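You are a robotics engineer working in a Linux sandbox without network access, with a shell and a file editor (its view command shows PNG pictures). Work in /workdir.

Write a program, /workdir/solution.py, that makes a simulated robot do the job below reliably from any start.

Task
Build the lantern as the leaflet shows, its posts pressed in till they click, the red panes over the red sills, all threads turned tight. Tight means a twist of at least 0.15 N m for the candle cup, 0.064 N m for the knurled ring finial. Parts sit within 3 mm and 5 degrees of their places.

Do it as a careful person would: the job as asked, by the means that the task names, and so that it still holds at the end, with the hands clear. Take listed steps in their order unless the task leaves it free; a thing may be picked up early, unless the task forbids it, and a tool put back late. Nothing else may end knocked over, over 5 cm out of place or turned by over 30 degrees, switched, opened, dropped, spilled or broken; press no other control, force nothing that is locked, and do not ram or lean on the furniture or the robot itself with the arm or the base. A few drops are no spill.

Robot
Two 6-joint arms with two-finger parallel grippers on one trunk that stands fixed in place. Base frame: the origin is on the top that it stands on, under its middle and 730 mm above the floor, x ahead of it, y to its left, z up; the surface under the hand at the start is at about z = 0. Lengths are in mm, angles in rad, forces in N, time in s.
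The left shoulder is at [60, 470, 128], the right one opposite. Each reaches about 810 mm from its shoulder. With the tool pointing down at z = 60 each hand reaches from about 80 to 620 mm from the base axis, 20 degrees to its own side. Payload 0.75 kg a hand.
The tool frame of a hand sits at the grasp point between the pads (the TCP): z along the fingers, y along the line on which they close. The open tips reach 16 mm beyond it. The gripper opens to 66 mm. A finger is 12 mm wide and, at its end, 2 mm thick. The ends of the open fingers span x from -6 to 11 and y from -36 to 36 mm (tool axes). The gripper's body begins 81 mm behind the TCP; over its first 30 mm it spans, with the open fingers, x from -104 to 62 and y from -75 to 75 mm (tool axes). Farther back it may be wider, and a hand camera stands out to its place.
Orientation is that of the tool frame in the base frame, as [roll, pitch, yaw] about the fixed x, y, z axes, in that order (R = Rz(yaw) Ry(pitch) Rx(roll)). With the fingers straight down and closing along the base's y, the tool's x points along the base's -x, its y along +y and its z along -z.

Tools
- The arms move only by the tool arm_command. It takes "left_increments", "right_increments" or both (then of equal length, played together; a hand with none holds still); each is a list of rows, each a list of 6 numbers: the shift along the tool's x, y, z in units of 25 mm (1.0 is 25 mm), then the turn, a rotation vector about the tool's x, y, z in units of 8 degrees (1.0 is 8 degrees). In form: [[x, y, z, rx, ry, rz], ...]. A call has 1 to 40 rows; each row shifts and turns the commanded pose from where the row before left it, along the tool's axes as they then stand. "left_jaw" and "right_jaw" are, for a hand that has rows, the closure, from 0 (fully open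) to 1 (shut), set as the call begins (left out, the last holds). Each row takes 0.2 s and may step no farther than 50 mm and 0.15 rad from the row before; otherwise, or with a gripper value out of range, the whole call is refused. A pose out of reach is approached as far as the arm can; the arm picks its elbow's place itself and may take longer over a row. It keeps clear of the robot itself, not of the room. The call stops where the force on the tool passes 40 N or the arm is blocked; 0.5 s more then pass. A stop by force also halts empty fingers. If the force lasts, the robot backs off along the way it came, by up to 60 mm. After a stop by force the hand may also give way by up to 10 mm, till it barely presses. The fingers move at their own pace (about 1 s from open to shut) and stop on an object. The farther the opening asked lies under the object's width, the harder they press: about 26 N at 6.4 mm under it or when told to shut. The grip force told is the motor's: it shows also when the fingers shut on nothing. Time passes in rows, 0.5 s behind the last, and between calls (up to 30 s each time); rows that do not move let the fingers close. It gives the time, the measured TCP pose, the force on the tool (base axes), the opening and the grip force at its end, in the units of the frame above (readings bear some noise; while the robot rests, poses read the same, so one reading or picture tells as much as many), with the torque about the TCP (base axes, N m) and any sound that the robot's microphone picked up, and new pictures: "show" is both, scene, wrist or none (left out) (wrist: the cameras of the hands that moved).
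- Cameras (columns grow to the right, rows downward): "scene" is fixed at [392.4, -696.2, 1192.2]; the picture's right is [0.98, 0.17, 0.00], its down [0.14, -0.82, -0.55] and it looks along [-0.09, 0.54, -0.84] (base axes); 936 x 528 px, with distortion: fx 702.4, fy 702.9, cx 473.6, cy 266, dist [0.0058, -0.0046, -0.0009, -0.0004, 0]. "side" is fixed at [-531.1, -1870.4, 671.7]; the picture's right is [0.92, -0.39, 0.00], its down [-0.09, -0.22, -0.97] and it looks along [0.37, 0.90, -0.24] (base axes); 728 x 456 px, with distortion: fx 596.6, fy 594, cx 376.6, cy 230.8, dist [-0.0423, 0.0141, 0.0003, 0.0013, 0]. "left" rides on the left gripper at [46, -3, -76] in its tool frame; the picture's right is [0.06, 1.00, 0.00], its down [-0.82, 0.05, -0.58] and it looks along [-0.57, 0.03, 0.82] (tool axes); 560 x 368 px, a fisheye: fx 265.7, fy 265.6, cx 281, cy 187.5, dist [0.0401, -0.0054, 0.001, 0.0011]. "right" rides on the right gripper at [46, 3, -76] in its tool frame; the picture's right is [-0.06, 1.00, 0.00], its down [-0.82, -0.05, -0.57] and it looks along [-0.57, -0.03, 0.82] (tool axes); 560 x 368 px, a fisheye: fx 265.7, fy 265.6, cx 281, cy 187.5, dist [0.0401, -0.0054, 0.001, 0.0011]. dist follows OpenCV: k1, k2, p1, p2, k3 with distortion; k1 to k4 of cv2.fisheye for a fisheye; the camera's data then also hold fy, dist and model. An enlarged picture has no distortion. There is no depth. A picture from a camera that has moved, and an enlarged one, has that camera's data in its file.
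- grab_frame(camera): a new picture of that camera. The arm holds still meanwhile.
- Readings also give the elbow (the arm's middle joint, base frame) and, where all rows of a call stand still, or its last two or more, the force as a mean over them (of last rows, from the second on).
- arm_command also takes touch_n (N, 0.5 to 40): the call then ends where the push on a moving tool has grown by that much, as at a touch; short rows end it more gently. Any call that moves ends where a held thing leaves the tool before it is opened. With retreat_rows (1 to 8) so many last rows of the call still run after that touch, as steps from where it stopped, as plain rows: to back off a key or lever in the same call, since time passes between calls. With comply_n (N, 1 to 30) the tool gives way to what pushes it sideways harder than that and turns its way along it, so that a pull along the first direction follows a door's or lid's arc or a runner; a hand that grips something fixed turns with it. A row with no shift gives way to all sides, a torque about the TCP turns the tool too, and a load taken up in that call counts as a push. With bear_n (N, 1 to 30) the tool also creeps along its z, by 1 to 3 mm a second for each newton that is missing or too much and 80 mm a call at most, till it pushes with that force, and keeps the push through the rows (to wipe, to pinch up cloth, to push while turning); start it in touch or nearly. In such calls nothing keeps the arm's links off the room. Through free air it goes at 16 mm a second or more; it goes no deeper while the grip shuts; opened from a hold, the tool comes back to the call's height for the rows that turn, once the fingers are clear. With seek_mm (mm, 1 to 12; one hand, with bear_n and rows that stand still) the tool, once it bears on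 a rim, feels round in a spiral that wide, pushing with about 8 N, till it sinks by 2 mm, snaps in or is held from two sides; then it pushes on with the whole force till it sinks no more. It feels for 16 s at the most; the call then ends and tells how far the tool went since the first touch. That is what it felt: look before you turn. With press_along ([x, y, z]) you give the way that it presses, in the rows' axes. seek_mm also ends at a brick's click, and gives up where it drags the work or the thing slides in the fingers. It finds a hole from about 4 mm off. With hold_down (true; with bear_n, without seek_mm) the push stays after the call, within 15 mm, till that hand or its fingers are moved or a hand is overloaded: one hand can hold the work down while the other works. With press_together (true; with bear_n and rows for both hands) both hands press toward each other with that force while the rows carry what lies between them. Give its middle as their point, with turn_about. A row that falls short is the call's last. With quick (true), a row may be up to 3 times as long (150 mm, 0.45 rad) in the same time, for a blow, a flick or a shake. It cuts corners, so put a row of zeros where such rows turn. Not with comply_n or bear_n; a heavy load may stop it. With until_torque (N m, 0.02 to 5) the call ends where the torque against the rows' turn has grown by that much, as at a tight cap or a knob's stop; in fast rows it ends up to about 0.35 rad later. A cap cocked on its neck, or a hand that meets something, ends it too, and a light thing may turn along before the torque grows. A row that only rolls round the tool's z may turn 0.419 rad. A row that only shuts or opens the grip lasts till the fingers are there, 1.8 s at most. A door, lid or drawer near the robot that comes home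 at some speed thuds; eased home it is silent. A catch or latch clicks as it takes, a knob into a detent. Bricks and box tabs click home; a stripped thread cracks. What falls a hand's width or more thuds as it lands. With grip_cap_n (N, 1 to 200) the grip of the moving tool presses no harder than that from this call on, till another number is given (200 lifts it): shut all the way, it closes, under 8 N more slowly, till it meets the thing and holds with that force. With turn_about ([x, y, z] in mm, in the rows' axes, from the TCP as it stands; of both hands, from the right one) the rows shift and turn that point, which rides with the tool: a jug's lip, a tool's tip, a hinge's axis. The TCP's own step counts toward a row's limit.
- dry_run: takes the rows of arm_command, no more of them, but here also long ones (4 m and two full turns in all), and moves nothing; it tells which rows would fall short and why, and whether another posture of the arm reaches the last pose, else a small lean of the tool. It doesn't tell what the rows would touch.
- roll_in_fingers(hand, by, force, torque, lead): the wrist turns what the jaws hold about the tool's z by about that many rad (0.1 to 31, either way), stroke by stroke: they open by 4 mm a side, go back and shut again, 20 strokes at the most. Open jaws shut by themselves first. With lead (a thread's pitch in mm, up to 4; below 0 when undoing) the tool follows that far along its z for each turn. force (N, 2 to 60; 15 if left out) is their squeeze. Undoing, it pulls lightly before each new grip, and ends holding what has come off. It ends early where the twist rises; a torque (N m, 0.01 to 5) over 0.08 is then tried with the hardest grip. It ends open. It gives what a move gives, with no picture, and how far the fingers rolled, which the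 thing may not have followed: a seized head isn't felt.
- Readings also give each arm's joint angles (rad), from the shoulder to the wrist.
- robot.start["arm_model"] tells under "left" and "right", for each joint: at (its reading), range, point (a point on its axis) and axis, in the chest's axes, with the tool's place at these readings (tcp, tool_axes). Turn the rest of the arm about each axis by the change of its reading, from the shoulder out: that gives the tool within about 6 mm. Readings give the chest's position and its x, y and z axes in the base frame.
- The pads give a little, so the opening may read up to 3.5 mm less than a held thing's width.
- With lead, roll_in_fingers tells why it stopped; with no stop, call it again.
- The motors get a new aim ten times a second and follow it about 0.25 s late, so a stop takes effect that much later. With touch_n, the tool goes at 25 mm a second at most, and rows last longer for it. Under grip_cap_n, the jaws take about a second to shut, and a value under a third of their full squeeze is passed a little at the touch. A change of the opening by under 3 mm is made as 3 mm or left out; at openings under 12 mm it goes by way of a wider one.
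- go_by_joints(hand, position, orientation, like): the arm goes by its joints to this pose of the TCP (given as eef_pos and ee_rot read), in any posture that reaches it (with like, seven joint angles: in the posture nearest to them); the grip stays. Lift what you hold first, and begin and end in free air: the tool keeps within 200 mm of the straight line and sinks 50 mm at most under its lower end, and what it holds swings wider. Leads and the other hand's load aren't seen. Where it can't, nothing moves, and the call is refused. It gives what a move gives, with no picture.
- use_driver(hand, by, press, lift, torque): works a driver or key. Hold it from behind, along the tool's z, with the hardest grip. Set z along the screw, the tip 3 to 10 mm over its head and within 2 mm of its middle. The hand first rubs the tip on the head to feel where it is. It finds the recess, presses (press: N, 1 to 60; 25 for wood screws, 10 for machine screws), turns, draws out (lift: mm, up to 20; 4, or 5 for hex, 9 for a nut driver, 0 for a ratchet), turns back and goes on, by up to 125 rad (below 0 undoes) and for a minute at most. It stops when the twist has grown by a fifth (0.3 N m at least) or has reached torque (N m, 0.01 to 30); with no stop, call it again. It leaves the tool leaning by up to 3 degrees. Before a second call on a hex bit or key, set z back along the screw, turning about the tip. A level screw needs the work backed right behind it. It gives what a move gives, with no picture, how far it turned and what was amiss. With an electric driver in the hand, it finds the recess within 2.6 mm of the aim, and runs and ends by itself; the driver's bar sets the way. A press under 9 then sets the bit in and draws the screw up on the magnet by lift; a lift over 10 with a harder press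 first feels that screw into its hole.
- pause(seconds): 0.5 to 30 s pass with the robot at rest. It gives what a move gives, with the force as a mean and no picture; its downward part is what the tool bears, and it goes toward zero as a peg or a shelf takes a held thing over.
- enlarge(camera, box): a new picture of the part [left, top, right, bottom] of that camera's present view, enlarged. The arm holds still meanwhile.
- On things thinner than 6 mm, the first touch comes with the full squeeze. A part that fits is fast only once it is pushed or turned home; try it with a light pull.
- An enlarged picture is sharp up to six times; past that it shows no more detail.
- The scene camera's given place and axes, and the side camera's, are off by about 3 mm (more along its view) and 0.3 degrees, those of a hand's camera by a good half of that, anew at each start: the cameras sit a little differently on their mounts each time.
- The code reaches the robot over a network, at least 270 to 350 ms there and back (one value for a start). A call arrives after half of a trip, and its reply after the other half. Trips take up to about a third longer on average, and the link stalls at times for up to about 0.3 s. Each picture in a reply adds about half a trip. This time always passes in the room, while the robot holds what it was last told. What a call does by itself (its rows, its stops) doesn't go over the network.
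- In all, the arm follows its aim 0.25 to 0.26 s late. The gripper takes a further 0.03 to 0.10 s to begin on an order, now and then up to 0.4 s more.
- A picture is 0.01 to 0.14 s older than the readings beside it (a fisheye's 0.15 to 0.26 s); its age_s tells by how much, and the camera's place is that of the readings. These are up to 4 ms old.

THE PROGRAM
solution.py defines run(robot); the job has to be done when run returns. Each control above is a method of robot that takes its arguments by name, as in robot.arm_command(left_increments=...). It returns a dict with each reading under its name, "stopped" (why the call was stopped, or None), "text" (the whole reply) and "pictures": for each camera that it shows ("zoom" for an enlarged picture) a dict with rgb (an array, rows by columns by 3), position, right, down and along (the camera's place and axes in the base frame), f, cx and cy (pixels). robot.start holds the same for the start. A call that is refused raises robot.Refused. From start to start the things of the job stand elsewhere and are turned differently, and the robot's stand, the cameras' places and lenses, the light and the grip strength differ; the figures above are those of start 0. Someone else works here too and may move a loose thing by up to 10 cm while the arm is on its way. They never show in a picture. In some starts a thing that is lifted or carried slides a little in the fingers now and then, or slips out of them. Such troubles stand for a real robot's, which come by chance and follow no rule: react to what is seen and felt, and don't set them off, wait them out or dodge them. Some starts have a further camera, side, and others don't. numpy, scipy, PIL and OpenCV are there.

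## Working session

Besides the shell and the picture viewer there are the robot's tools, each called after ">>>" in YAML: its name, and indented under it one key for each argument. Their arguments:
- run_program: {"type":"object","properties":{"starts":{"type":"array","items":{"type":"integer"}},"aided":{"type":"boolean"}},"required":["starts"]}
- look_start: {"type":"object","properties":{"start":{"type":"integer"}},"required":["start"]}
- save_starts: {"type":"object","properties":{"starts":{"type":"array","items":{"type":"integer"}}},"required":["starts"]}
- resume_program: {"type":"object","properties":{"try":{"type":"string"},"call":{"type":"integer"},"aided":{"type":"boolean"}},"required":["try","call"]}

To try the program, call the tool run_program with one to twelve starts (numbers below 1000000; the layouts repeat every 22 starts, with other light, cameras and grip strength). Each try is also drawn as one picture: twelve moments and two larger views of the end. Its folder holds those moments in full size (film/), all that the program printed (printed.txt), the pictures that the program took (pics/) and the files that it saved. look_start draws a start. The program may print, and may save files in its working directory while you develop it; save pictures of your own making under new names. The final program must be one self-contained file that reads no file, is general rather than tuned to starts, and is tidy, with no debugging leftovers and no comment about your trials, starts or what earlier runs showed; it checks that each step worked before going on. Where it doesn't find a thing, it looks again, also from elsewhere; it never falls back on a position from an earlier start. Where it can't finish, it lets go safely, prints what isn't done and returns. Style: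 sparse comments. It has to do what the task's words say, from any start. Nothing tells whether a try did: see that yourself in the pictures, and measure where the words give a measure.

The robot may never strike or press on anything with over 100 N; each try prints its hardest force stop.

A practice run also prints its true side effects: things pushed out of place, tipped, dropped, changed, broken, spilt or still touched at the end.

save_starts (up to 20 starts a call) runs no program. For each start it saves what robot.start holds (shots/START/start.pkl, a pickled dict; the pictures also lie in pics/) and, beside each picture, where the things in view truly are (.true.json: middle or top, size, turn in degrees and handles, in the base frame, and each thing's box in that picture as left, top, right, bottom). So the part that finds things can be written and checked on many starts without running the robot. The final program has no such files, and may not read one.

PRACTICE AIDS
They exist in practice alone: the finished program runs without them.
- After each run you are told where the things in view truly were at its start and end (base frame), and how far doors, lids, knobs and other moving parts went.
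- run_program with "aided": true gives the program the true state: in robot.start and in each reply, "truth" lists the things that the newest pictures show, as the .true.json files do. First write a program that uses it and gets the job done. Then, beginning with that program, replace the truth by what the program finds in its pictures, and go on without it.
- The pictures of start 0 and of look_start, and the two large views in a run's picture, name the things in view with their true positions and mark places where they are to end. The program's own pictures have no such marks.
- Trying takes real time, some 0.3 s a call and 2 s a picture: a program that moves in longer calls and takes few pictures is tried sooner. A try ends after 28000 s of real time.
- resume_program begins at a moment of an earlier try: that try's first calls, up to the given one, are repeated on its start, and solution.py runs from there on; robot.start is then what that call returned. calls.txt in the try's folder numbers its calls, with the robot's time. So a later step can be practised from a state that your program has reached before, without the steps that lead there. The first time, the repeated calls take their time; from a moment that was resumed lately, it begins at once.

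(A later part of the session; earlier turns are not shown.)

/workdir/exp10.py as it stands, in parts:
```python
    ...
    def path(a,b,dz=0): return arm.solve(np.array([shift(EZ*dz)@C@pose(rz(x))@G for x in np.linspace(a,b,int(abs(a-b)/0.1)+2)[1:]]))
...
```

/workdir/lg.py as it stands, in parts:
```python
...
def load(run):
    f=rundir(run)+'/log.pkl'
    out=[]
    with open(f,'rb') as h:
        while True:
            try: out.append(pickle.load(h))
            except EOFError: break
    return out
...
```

View /workdir/ends031_0.png

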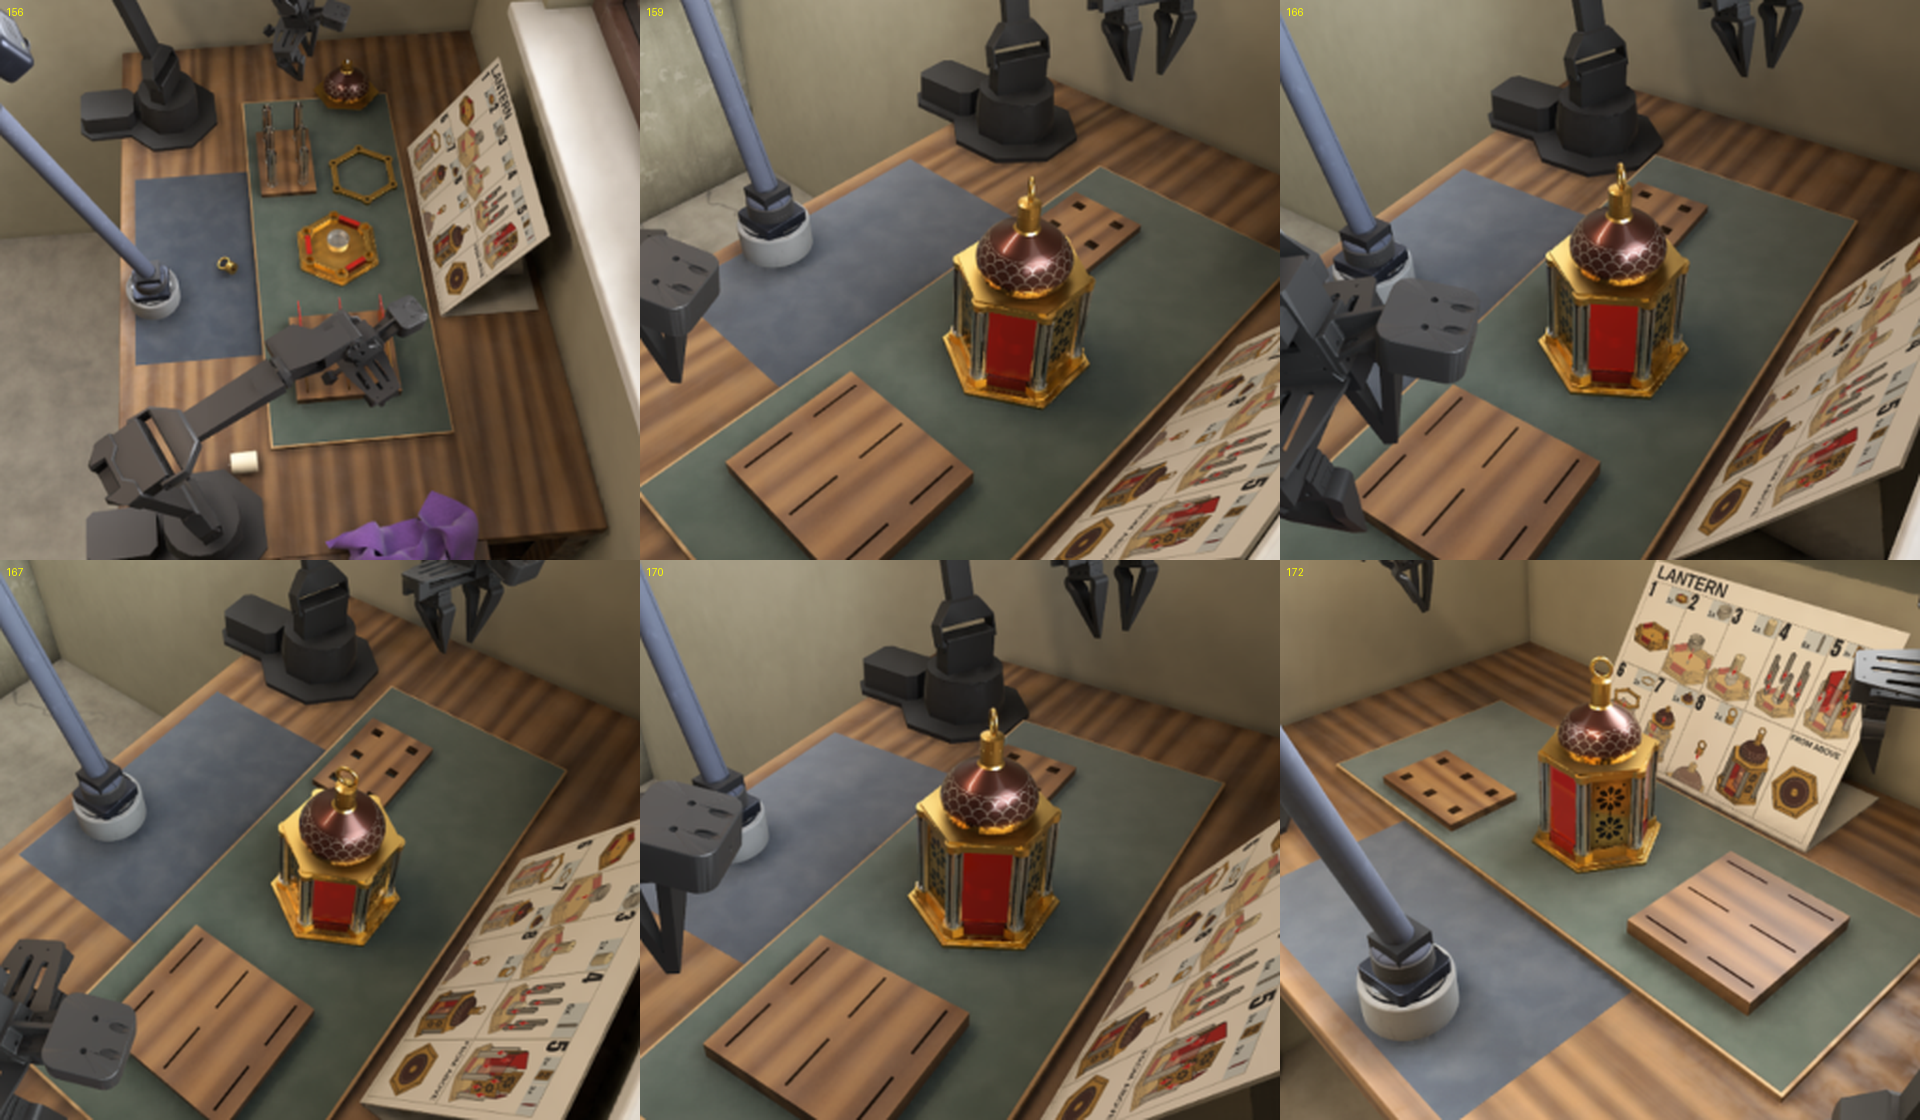

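View /workdir/ends031_1.png

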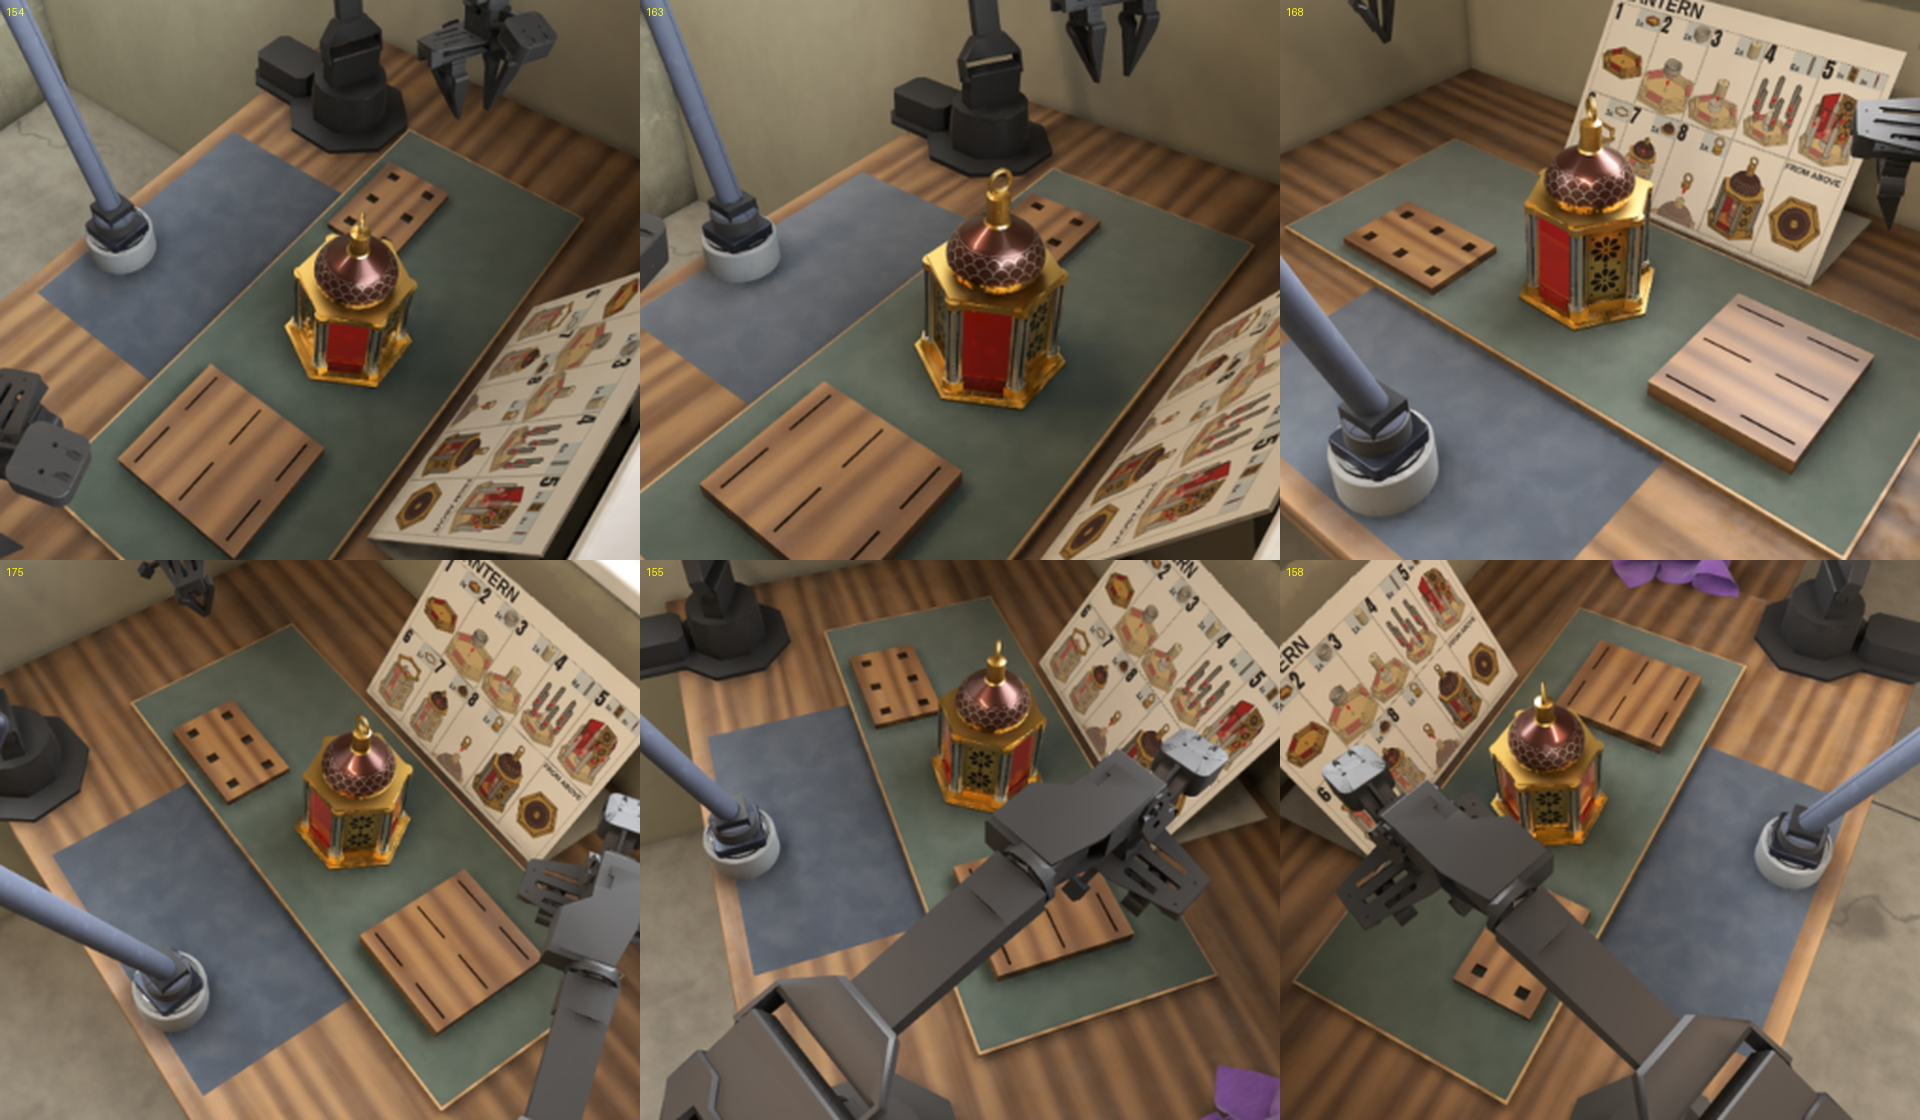

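```bash
cd /workdir && sed -n 215,260p runs/031_start156/calls.txt | cut -c1-120; python -c "
from PIL import Image, ImageDraw
import glob, json, os
fs=[f for f in sorted(glob.glob('runs/031_start156/pics/*.png')) if int(os.path.basename(f).split('_')[0])>=245]
print(fs)
fs=fs[-16:]
sheet=Image.new('RGB',(4*480,4*316))
for i,f in enumerate(fs):
    im=Image.open(f).convert('RGB'); im.thumbnail((480,316))
    j=f[:-4]+'.json'
    t=os.path.basename(f)
    if os.path.exists(j):
        d=json.load(open(j)); t+=' '+str([round(x) for x in d.get('position',[])])
    ImageDraw.Draw(im).text((6,6),t,fill=(255,255,0))
    sheet.paste(im,((i%4)*480,(i//4)*316))
sheet.save('candle156.png')
"
```

```text
215 593.0 s pause
216 595.2 s arm_command
217 595.6 s grab_frame
218 596.3 s enlarge
219 603.7 s arm_command
220 604.0 s grab_frame
221 604.6 s enlarge
222 611.0 s arm_command
223 611.3 s grab_frame
224 613.6 s arm_command
225 613.9 s grab_frame
226 616.2 s arm_command
227 618.2 s arm_command
228 620.0 s arm_command
229 622.0 s arm_command
230 623.7 s arm_command
231 626.0 s arm_command
232 627.5 s arm_command
233 629.7 s arm_command
234 631.1 s arm_command
235 633.0 s arm_command
236 635.2 s arm_command
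237 635.5 s grab_frame
238 639.8 s arm_command
239 640.1 s grab_frame
240 642.0 s enlarge
241 651.3 s arm_command
242 651.6 s grab_frame
243 652.2 s enlarge
244 654.9 s grab_frame
245 655.5 s enlarge
246 686.0 s grab_frame
247 686.8 s grab_frame
248 687.4 s enlarge
249 717.8 s grab_frame
250 718.6 s grab_frame
251 719.2 s enlarge
252 749.6 s grab_frame
253 750.5 s grab_frame
254 751.1 s enlarge
255 781.6 s grab_frame
256 782.4 s grab_frame
257 783.2 s enlarge
258 813.6 s grab_frame
259 814.4 s grab_frame
260 815.0 s enlarge
['runs/031_start156/pics/252_left.png', 'runs/031_start156/pics/253_zoom.png', 'runs/031_start156/pics/255_right.png', 'runs/031_start156/pics/256_zoom.png', 'runs/031_start156/pics/258_right.png', 'runs/031_start156/pics/260_right.png', 'runs/031_start156/pics/273_left.png', 'runs/031_start156/pics/275_right.png', 'runs/031_start156/pics/276_zoom.png', 'runs/031_start156/pics/278_right.png', 'runs/031_start156/pics/279_zoom.png', 'runs/031_start156/pics/280_right.png', 'runs/031_start156/pics/281_zoom.png', 'runs/031_start156/pics/282_left.png', 'runs/031_start156/pics/284_right.png', 'runs/031_start156/pics/285_zoom.png', 'runs/031_start156/pics/286_left.png', 'runs/031_start156/pics/287_right.png', 'runs/031_start156/pics/288_zoom.png', 'runs/031_start156/pics/289_left.png', 'runs/031_start156/pics/291_right.png', 'runs/031_start156/pics/292_zoom.png', 'runs/031_start156/pics/293_left.png', 'runs/031_start156/pics/294_right.png', 'runs/031_start156/pics/295_zoom.png', 'runs/031_start156/pics/296_left.png', 'runs/031_start156/pics/298_right.png', 'runs/031_start156/pics/299_zoom.png']
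```

View /workdir/candle156.png

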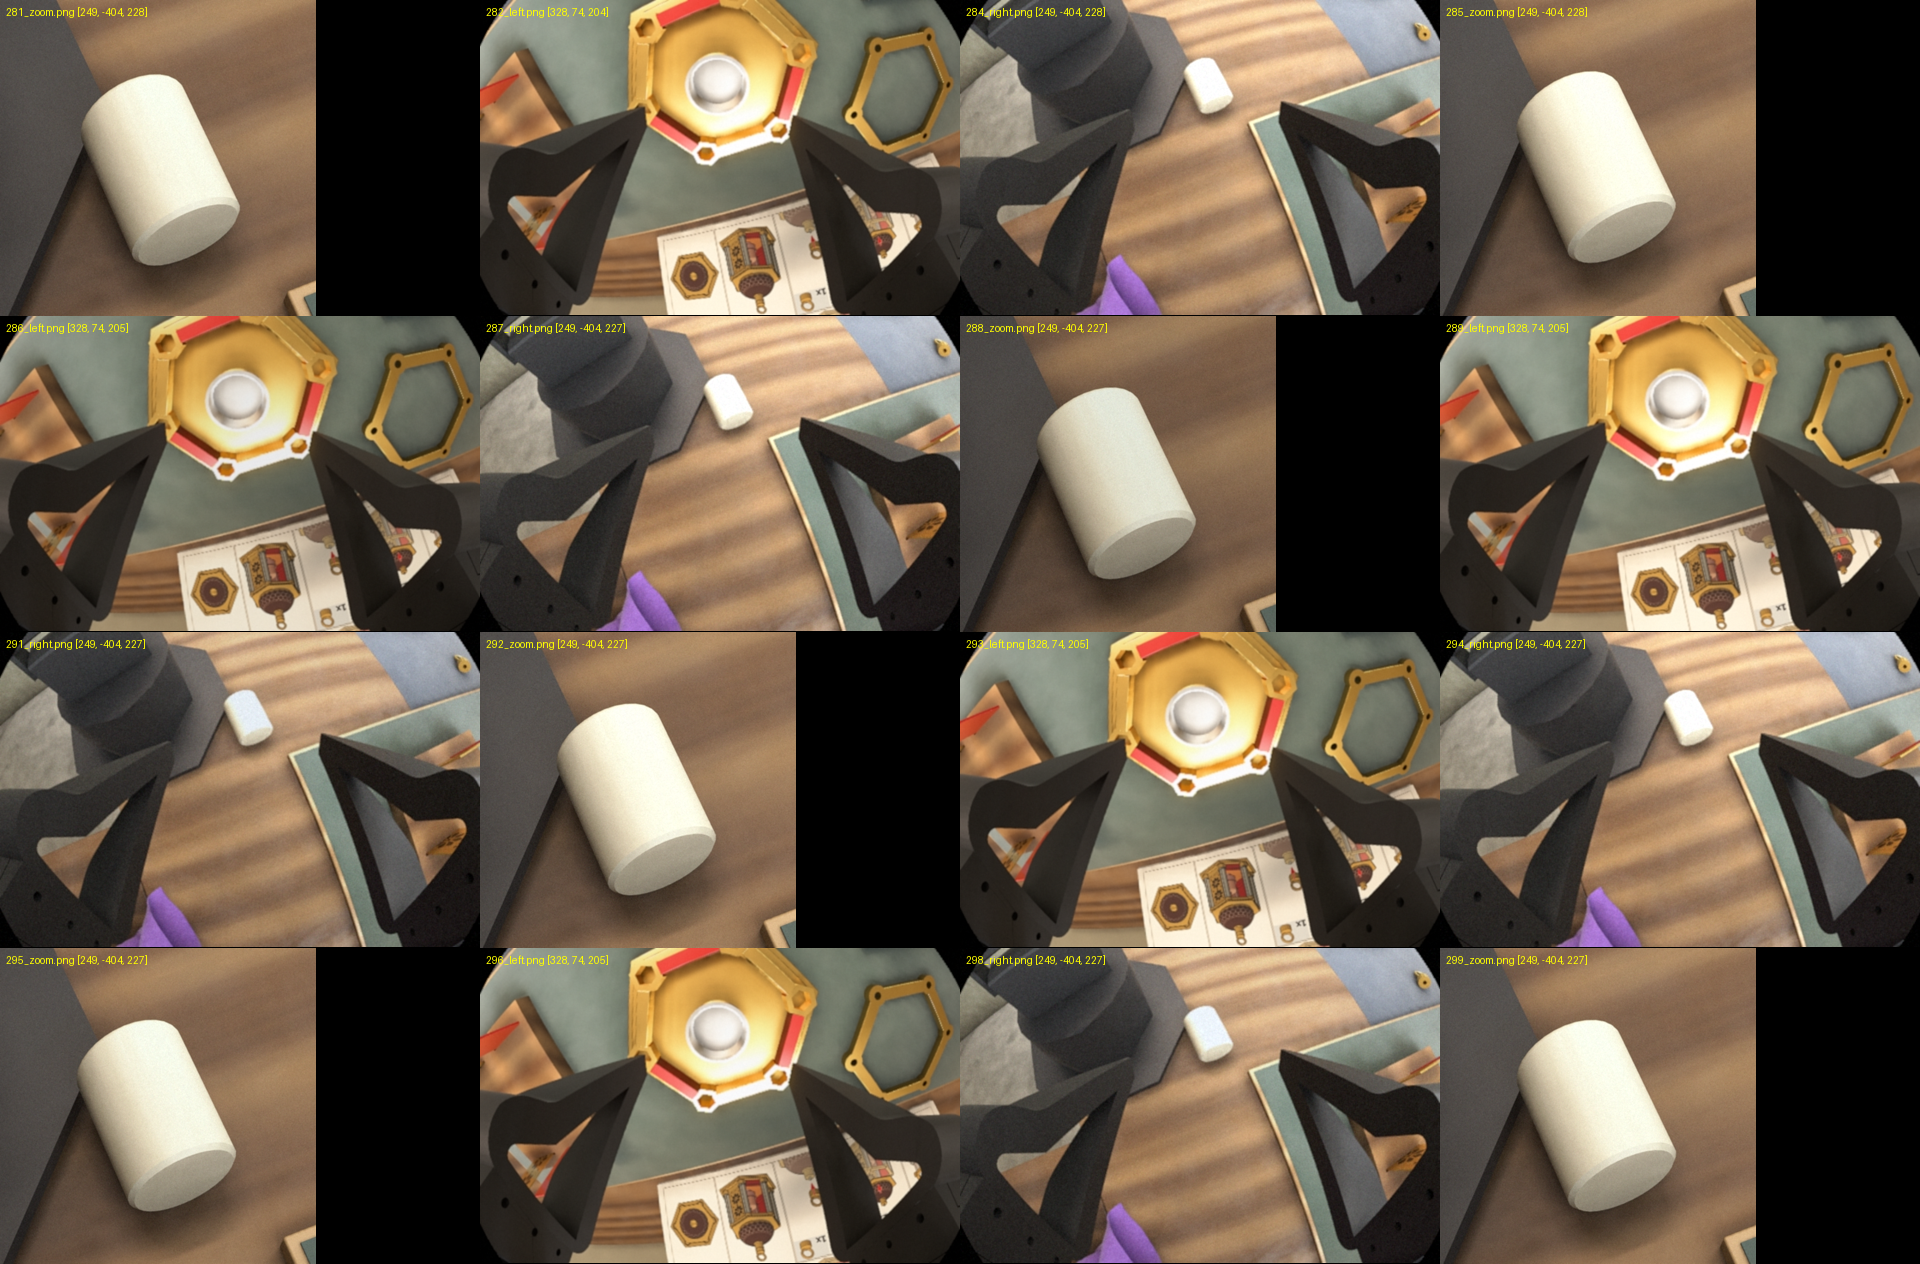

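```bash
cd /workdir && python -m py_compile solution.py && echo compiles; grep -nE "open\(|np\.load|imread|imwrite|pickle|truth|\.save\(|debug|TODO|start ?[0-9]+|trial" solution.py; echo "-- prints"; grep -n "print(" solution.py; echo "-- imports"; grep -nE "^(import|from) " solution.py; echo "-- comments"; grep -nE "(^|\s)#" solution.py | head -60; cmp solution.py runs/031_start158/solution.py && echo "identical to tested"
```

```text
compiles
-- prints
2239:        print('The lantern is built.')
2242:        print('Not finished: %s. Not in place: %s.' % (trouble, ', '.join(left)))
-- imports
6:from contextlib import suppress
7:from functools import lru_cache, partial
9:import cv2
10:import numpy as np
11:from scipy.ndimage import gaussian_filter1d
12:from scipy.spatial import ConvexHull
13:from scipy.spatial.transform import Rotation
-- comments
27:# ---------------------------------------------------------------- geometry
119:# ---------------------------------------------------------------- pictures
173:# ---------------------------------------------------------------- edge models
452:# ---------------------------------------------------------------- the kit's parts (mm)
596:# ---------------------------------------------------------------- the arms
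601:JOINT_PLAY = np.array([[0, 3], [-1, 13], [-3, 10], [0, 3], [0, 5], [0, 5]]) * 1e-3  # middle and half width
603:JOINT_GIVE = 1 / np.array([100, 265, 260, 40, 120, 20]) * 1e-3  # rad per N mm
863:# ---------------------------------------------------------------- how each kind of part is gripped
927:# ---------------------------------------------------------------- the bench: what stands where, and ways round it
937:# Balls (x, y, z, r) on a hand and at its arm's foot, which the robot keeps apart by its own readings.
1055:    # ------------------------------------------------------------ looking
1116:    # ------------------------------------------------------------ keeping clear
1200:# ---------------------------------------------------------------- finding loose parts
1206:FLOWERS = np.vstack([polygon(14.5, 16)[:, ::-1] + EZ * z for z in (27.8, 72.2)])  # by turns on and between the petals
1344:# ---------------------------------------------------------------- taking and placing
1349:PANE_OVER = pose(rx(np.pi), 2 * PANE.middle)  # a pane is the same either way up
1457:            elif width > THIN:  # a thin thing, seen on edge, may not show at all
1733:# ---------------------------------------------------------------- threads
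1735:ADVANCE = 1 / (2 * np.pi)  # mm to the radian
1736:HOME = 1.6  # the height under which a part that turns no further is down on its seat
1888:# ---------------------------------------------------------------- the job
1981:    # ------------------------------------------------------------ one part
1994:            sight = unit(middle - view.T[:3, 3])  # a picture tells little about the place along it
2079:    # Each finish takes the hand that has just let go, if any, and gives the arm best placed to check the result.
2138:    # ------------------------------------------------------------ all parts
identical to tested
```

```bash
cd /workdir && python -c "
from PIL import Image, ImageDraw
import json, os
fs=['runs/031_start156/pics/%s.png'%n for n in ('255_right','258_right','260_right','273_left','275_right','278_right')]
sheet=Image.new('RGB',(3*560,2*368))
for i,f in enumerate(fs):
    im=Image.open(f).convert('RGB')
    d=json.load(open(f[:-4]+'.json'))
    ImageDraw.Draw(im).text((6,6),os.path.basename(f)+' '+str([round(x) for x in d.get('position',[])]),fill=(255,255,0))
    sheet.paste(im,((i%3)*560,(i//3)*368))
sheet.save('candle156b.png')
"; sed -n 1344,1500p solution.py
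```

```text
# ---------------------------------------------------------------- taking and placing

STANDOFF, LIFT, HOVER, THIN = 45.0, 24.0, 14.0, 5.0
GAPES = 18, 13, 8
SLIP = np.array([2.5, 1, 2.5, 0.015, 0.045, 0.015])
PANE_OVER = pose(rx(np.pi), 2 * PANE.middle)  # a pane is the same either way up


def spare(width, more=GAPES[0]):
    return min(width + more, JAW)


class Seat:
    """Where a part belongs on its carrier, in any of some poses.

    Coming down, the part meets it at height depth, is caught below entry, and is let go at drop or lower."""

    def __init__(self, carrier, local, depth=0.0, entry=0.0, width=20.0, within=1.0, drop=0.0, threaded=False):
        self.carrier, self.local, self.width, self.within = carrier, local, width, within
        self.depth, self.entry, self.drop, self.rise = depth, entry, drop, depth + HOVER - drop
        self.final, self.threaded, self.part, self.tight = carrier.placed, threaded, None, False

    @property
    def poses(self):
        return self.carrier.T @ self.local

    def mouth(self, more=0.0):
        """Points round the place where the part goes in."""
        r = self.width + more
        return self.poses[0][:3, 3] + np.vstack([polygon(r, 6, self.depth + z) for z in (1 - 0.4 * more, 0.5 * r + 10)])

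    def error(self, T):
        """How far pose T is from the nearest of the seat's; a round part may be turned any way."""
        errors = gap(self.poses, T)
        return errors[norm(errors[:, 3:]).argmin()] * [1, 1, 1, 1, 1, len(self.local) <= 6]

    def nearest(self, T):
        return moved(T, -self.error(T))

    def has_caught(self, T):
        error = self.error(T)
        return error[2] < self.entry and norm(error[:2]) < 4 and norm(error[3:]) < 8 * DEG


class Hands(Finder):
    def lantern(self):
        return [t for t in self.things if t.placed]

    def holder(self):
        return next((arm for arm in self.arms if arm.held), None)

    def stations(self, arm, tools, rise, slack=0.0):
        """Joint angles for coming in along the fingers, gripping and lifting, and how awkward they are."""
        Q = arm.solve(np.stack([tools @ shift(-EZ * d) for d in (STANDOFF, STANDOFF / 2, 0)]
                               + [shift(EZ * h) @ tools for h in (rise / 2, rise)], -3))
        smooth = np.abs(np.diff(Q, axis=-2)).max((-1, -2)) < 0.7
        return Q, np.where(smooth, strain(Q, slack).max(-1), np.inf)

    def best_turn(self, arm, thing, tools, width, rise, least=0.5, slack=0.0):
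        (Q, bounds), opening = self.stations(arm, tools, rise, slack), spare(width, GAPES[-1])

        def price(i):
            room = self.clearance(arm, Q[i, 2], opening, [thing], [], False)[0]
            if room > least:
                room = min(room, self.clearance(arm, Q[i], opening, [thing], [], False).min())
            return bounds[i] + 30 / (room - least + 2) if room > least else np.inf
        return cheapest(bounds, price)

    def gape(self, arm, Q, thing, width):
        """The opening that leaves the fingers most room, between a thing and what lies round it."""
        def room(opening):
            return min((opening - width) / 2, self.clearance(arm, Q, opening, [thing], [], False).min() + 4)
        return max((spare(width, more) for more in GAPES), key=lambda opening: room(opening) + 0.05 * opening)

    def plan(self, thing, seat, most=UNFIT):
        """The cost of the arm and grip that best serve a thing both where it lies and at a seat, and that choice."""
        lowered, choices = shift(EZ * seat.drop) @ seat.poses, []
        for arm in self.arms:
            for G, width, cost in () if arm.held else thing.kind.grips:
                cost = cost if seat.final else min(0.3 * cost, 2)
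                if cost < UNFIT:
                    ends = (thing.T @ thing.turns @ G, width, thing.sunk + LIFT), (lowered @ G, width, seat.rise)
                    bound = cost + sum(self.stations(arm, e[0], e[2])[1].min() for e in ends)
                    choices.append([bound, cost, arm, G, width, ends])

        def price(i):
            _, cost, arm, G, width, ends = choices[i]
            there, turn = self.best_turn(arm, thing, *ends[0])
            choices[i][3] = None if turn is None else thing.turns[turn] @ G
            return np.inf if turn is None else cost + there + self.best_turn(arm, thing, *ends[1])[0]

        cost, best = cheapest([c[0] for c in choices], price, most)
        return cost, best is not None and choices[best][2:5]

    def refit(self, thing, view, sigma, shape=None):
        frame = shift(thing.centre)
        cov = covariance(sigma) + carry(thing.spin, thing.T, frame) * (not shape)
        return Fit(view, [(shape or thing.shape, thing.T)], frame, cov, models(self.standing([thing])))

    def approach(self, thing, arm, G, width):
        """Brings the open fingers close before a thing, measuring it on the way; gives the grip as it then lies."""
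        Q, giver = self.stations(arm, thing.T @ G, thing.sunk + LIFT)[0], self.holder()
        if not giver:
            self.make_way(arm, Q)
        self.travel(arm, Q[0], jaw=self.gape(arm, Q[:3], thing, width))
        thing.firm = False
        for back, sigma in ((STANDOFF, 4), (18, 1.5)):
            if back < STANDOFF:
                arm.slide(thing.T @ G @ shift(-EZ * back))
            fit = self.refit(thing, self.look(arm), sigma * np.array([1, 1, 0.7, 0.01, 0.01, 0.02]))
            if fit.sound or (width < THIN and fit.score > 0.5):
                roll = rotvec(thing.T[:3, :3].T @ fit.T[:3, :3])[2] * thing.spin.any()
                thing.T, G = fit.T, pose(rz(-roll)) @ G
            elif width > THIN:  # a thin thing, seen on edge, may not show at all
                thing.lose()
                raise Trouble('the %s is not where it was' % thing.name)
            if giver:
                giver.hold = inv(giver.tool()) @ thing.T
            if norm(gap(arm.tool(), thing.T @ G @ shift(-EZ * back))[:3]) > 4:
                arm.slide(thing.T @ G @ shift(-EZ * back))
        return G

    def note_home(self, thing):
        board = self.things[0]
        thing.home = Seat(board, inv(board.T) @ thing.T @ thing.kind.turns, thing.sunk, thing.sunk - 3, 30)

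    def take(self, thing, arm, G, width):
        G, giver = self.approach(thing, arm, G, width), self.holder()
        by_tips = thing.kind is PANES and abs(apply(G, PAD)[0]) > 2
        arm.slide(thing.T @ G, pace=6)
        arm.settle(thing.T @ G, within=(1.5, 1.5, (0.7 if by_tips else 1.5) * DEG), tries=3)
        if by_tips:
            arm.follow([arm.q], push=-EZ * 10)
        arm.grip(0)
        if abs(arm.opening - width + 1.5) > 4 or arm.opening < 0.3:
            thing.lose()
            raise Trouble('the fingers missed the %s' % thing.name)
        if thing.kind is not PANES:
            self.note_home(thing)
        miss = gap(np.eye(4), inv(thing.T @ G @ shift(PAD)) @ arm.tool() @ shift(PAD)) * [1, 0, 1, 0, 1, 0]
        arm.held, arm.hold, arm.least_opening = thing, inv(G @ motion(shift(PAD), miss)), max(arm.opening - 5, 0.3)
        arm.first_hold = arm.hold
        if giver:
            giver.held = None
            giver.grip(spare(giver.opening))
            self.withdraw(giver)
        arm.slide(shift(EZ * (thing.sunk + LIFT)) @ arm.tool(), pace=8)
        self.inspect(arm)

    def slip(self, arm, share=1.0):
        """The covariance of a slip in the fingers, along the held thing's axes."""
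        return carry(share * SLIP, shift(PAD), arm.hold)

    def gauge(self, arm, view, noise, slips=3):
        """Corrects the held thing's pose by a picture that may be off by noise; tells whether it was seen."""
        arm.hold_doubt = arm.hold_doubt + arm.held.spin
        others, T, doubt = models(self.standing([arm.held])), arm.held.T, arm.hold_doubt + noise
```

View /workdir/candle156b.png

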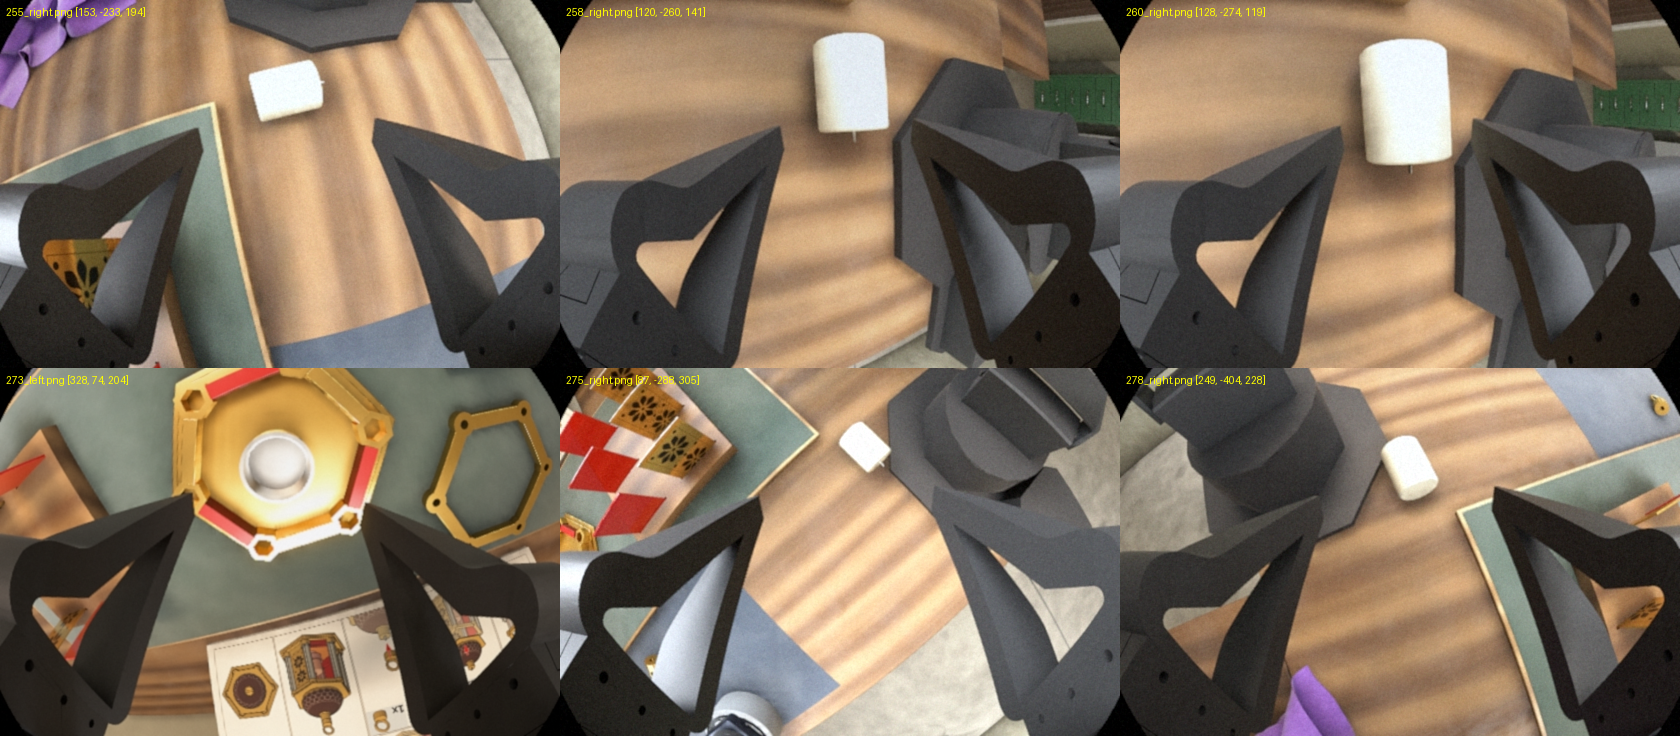

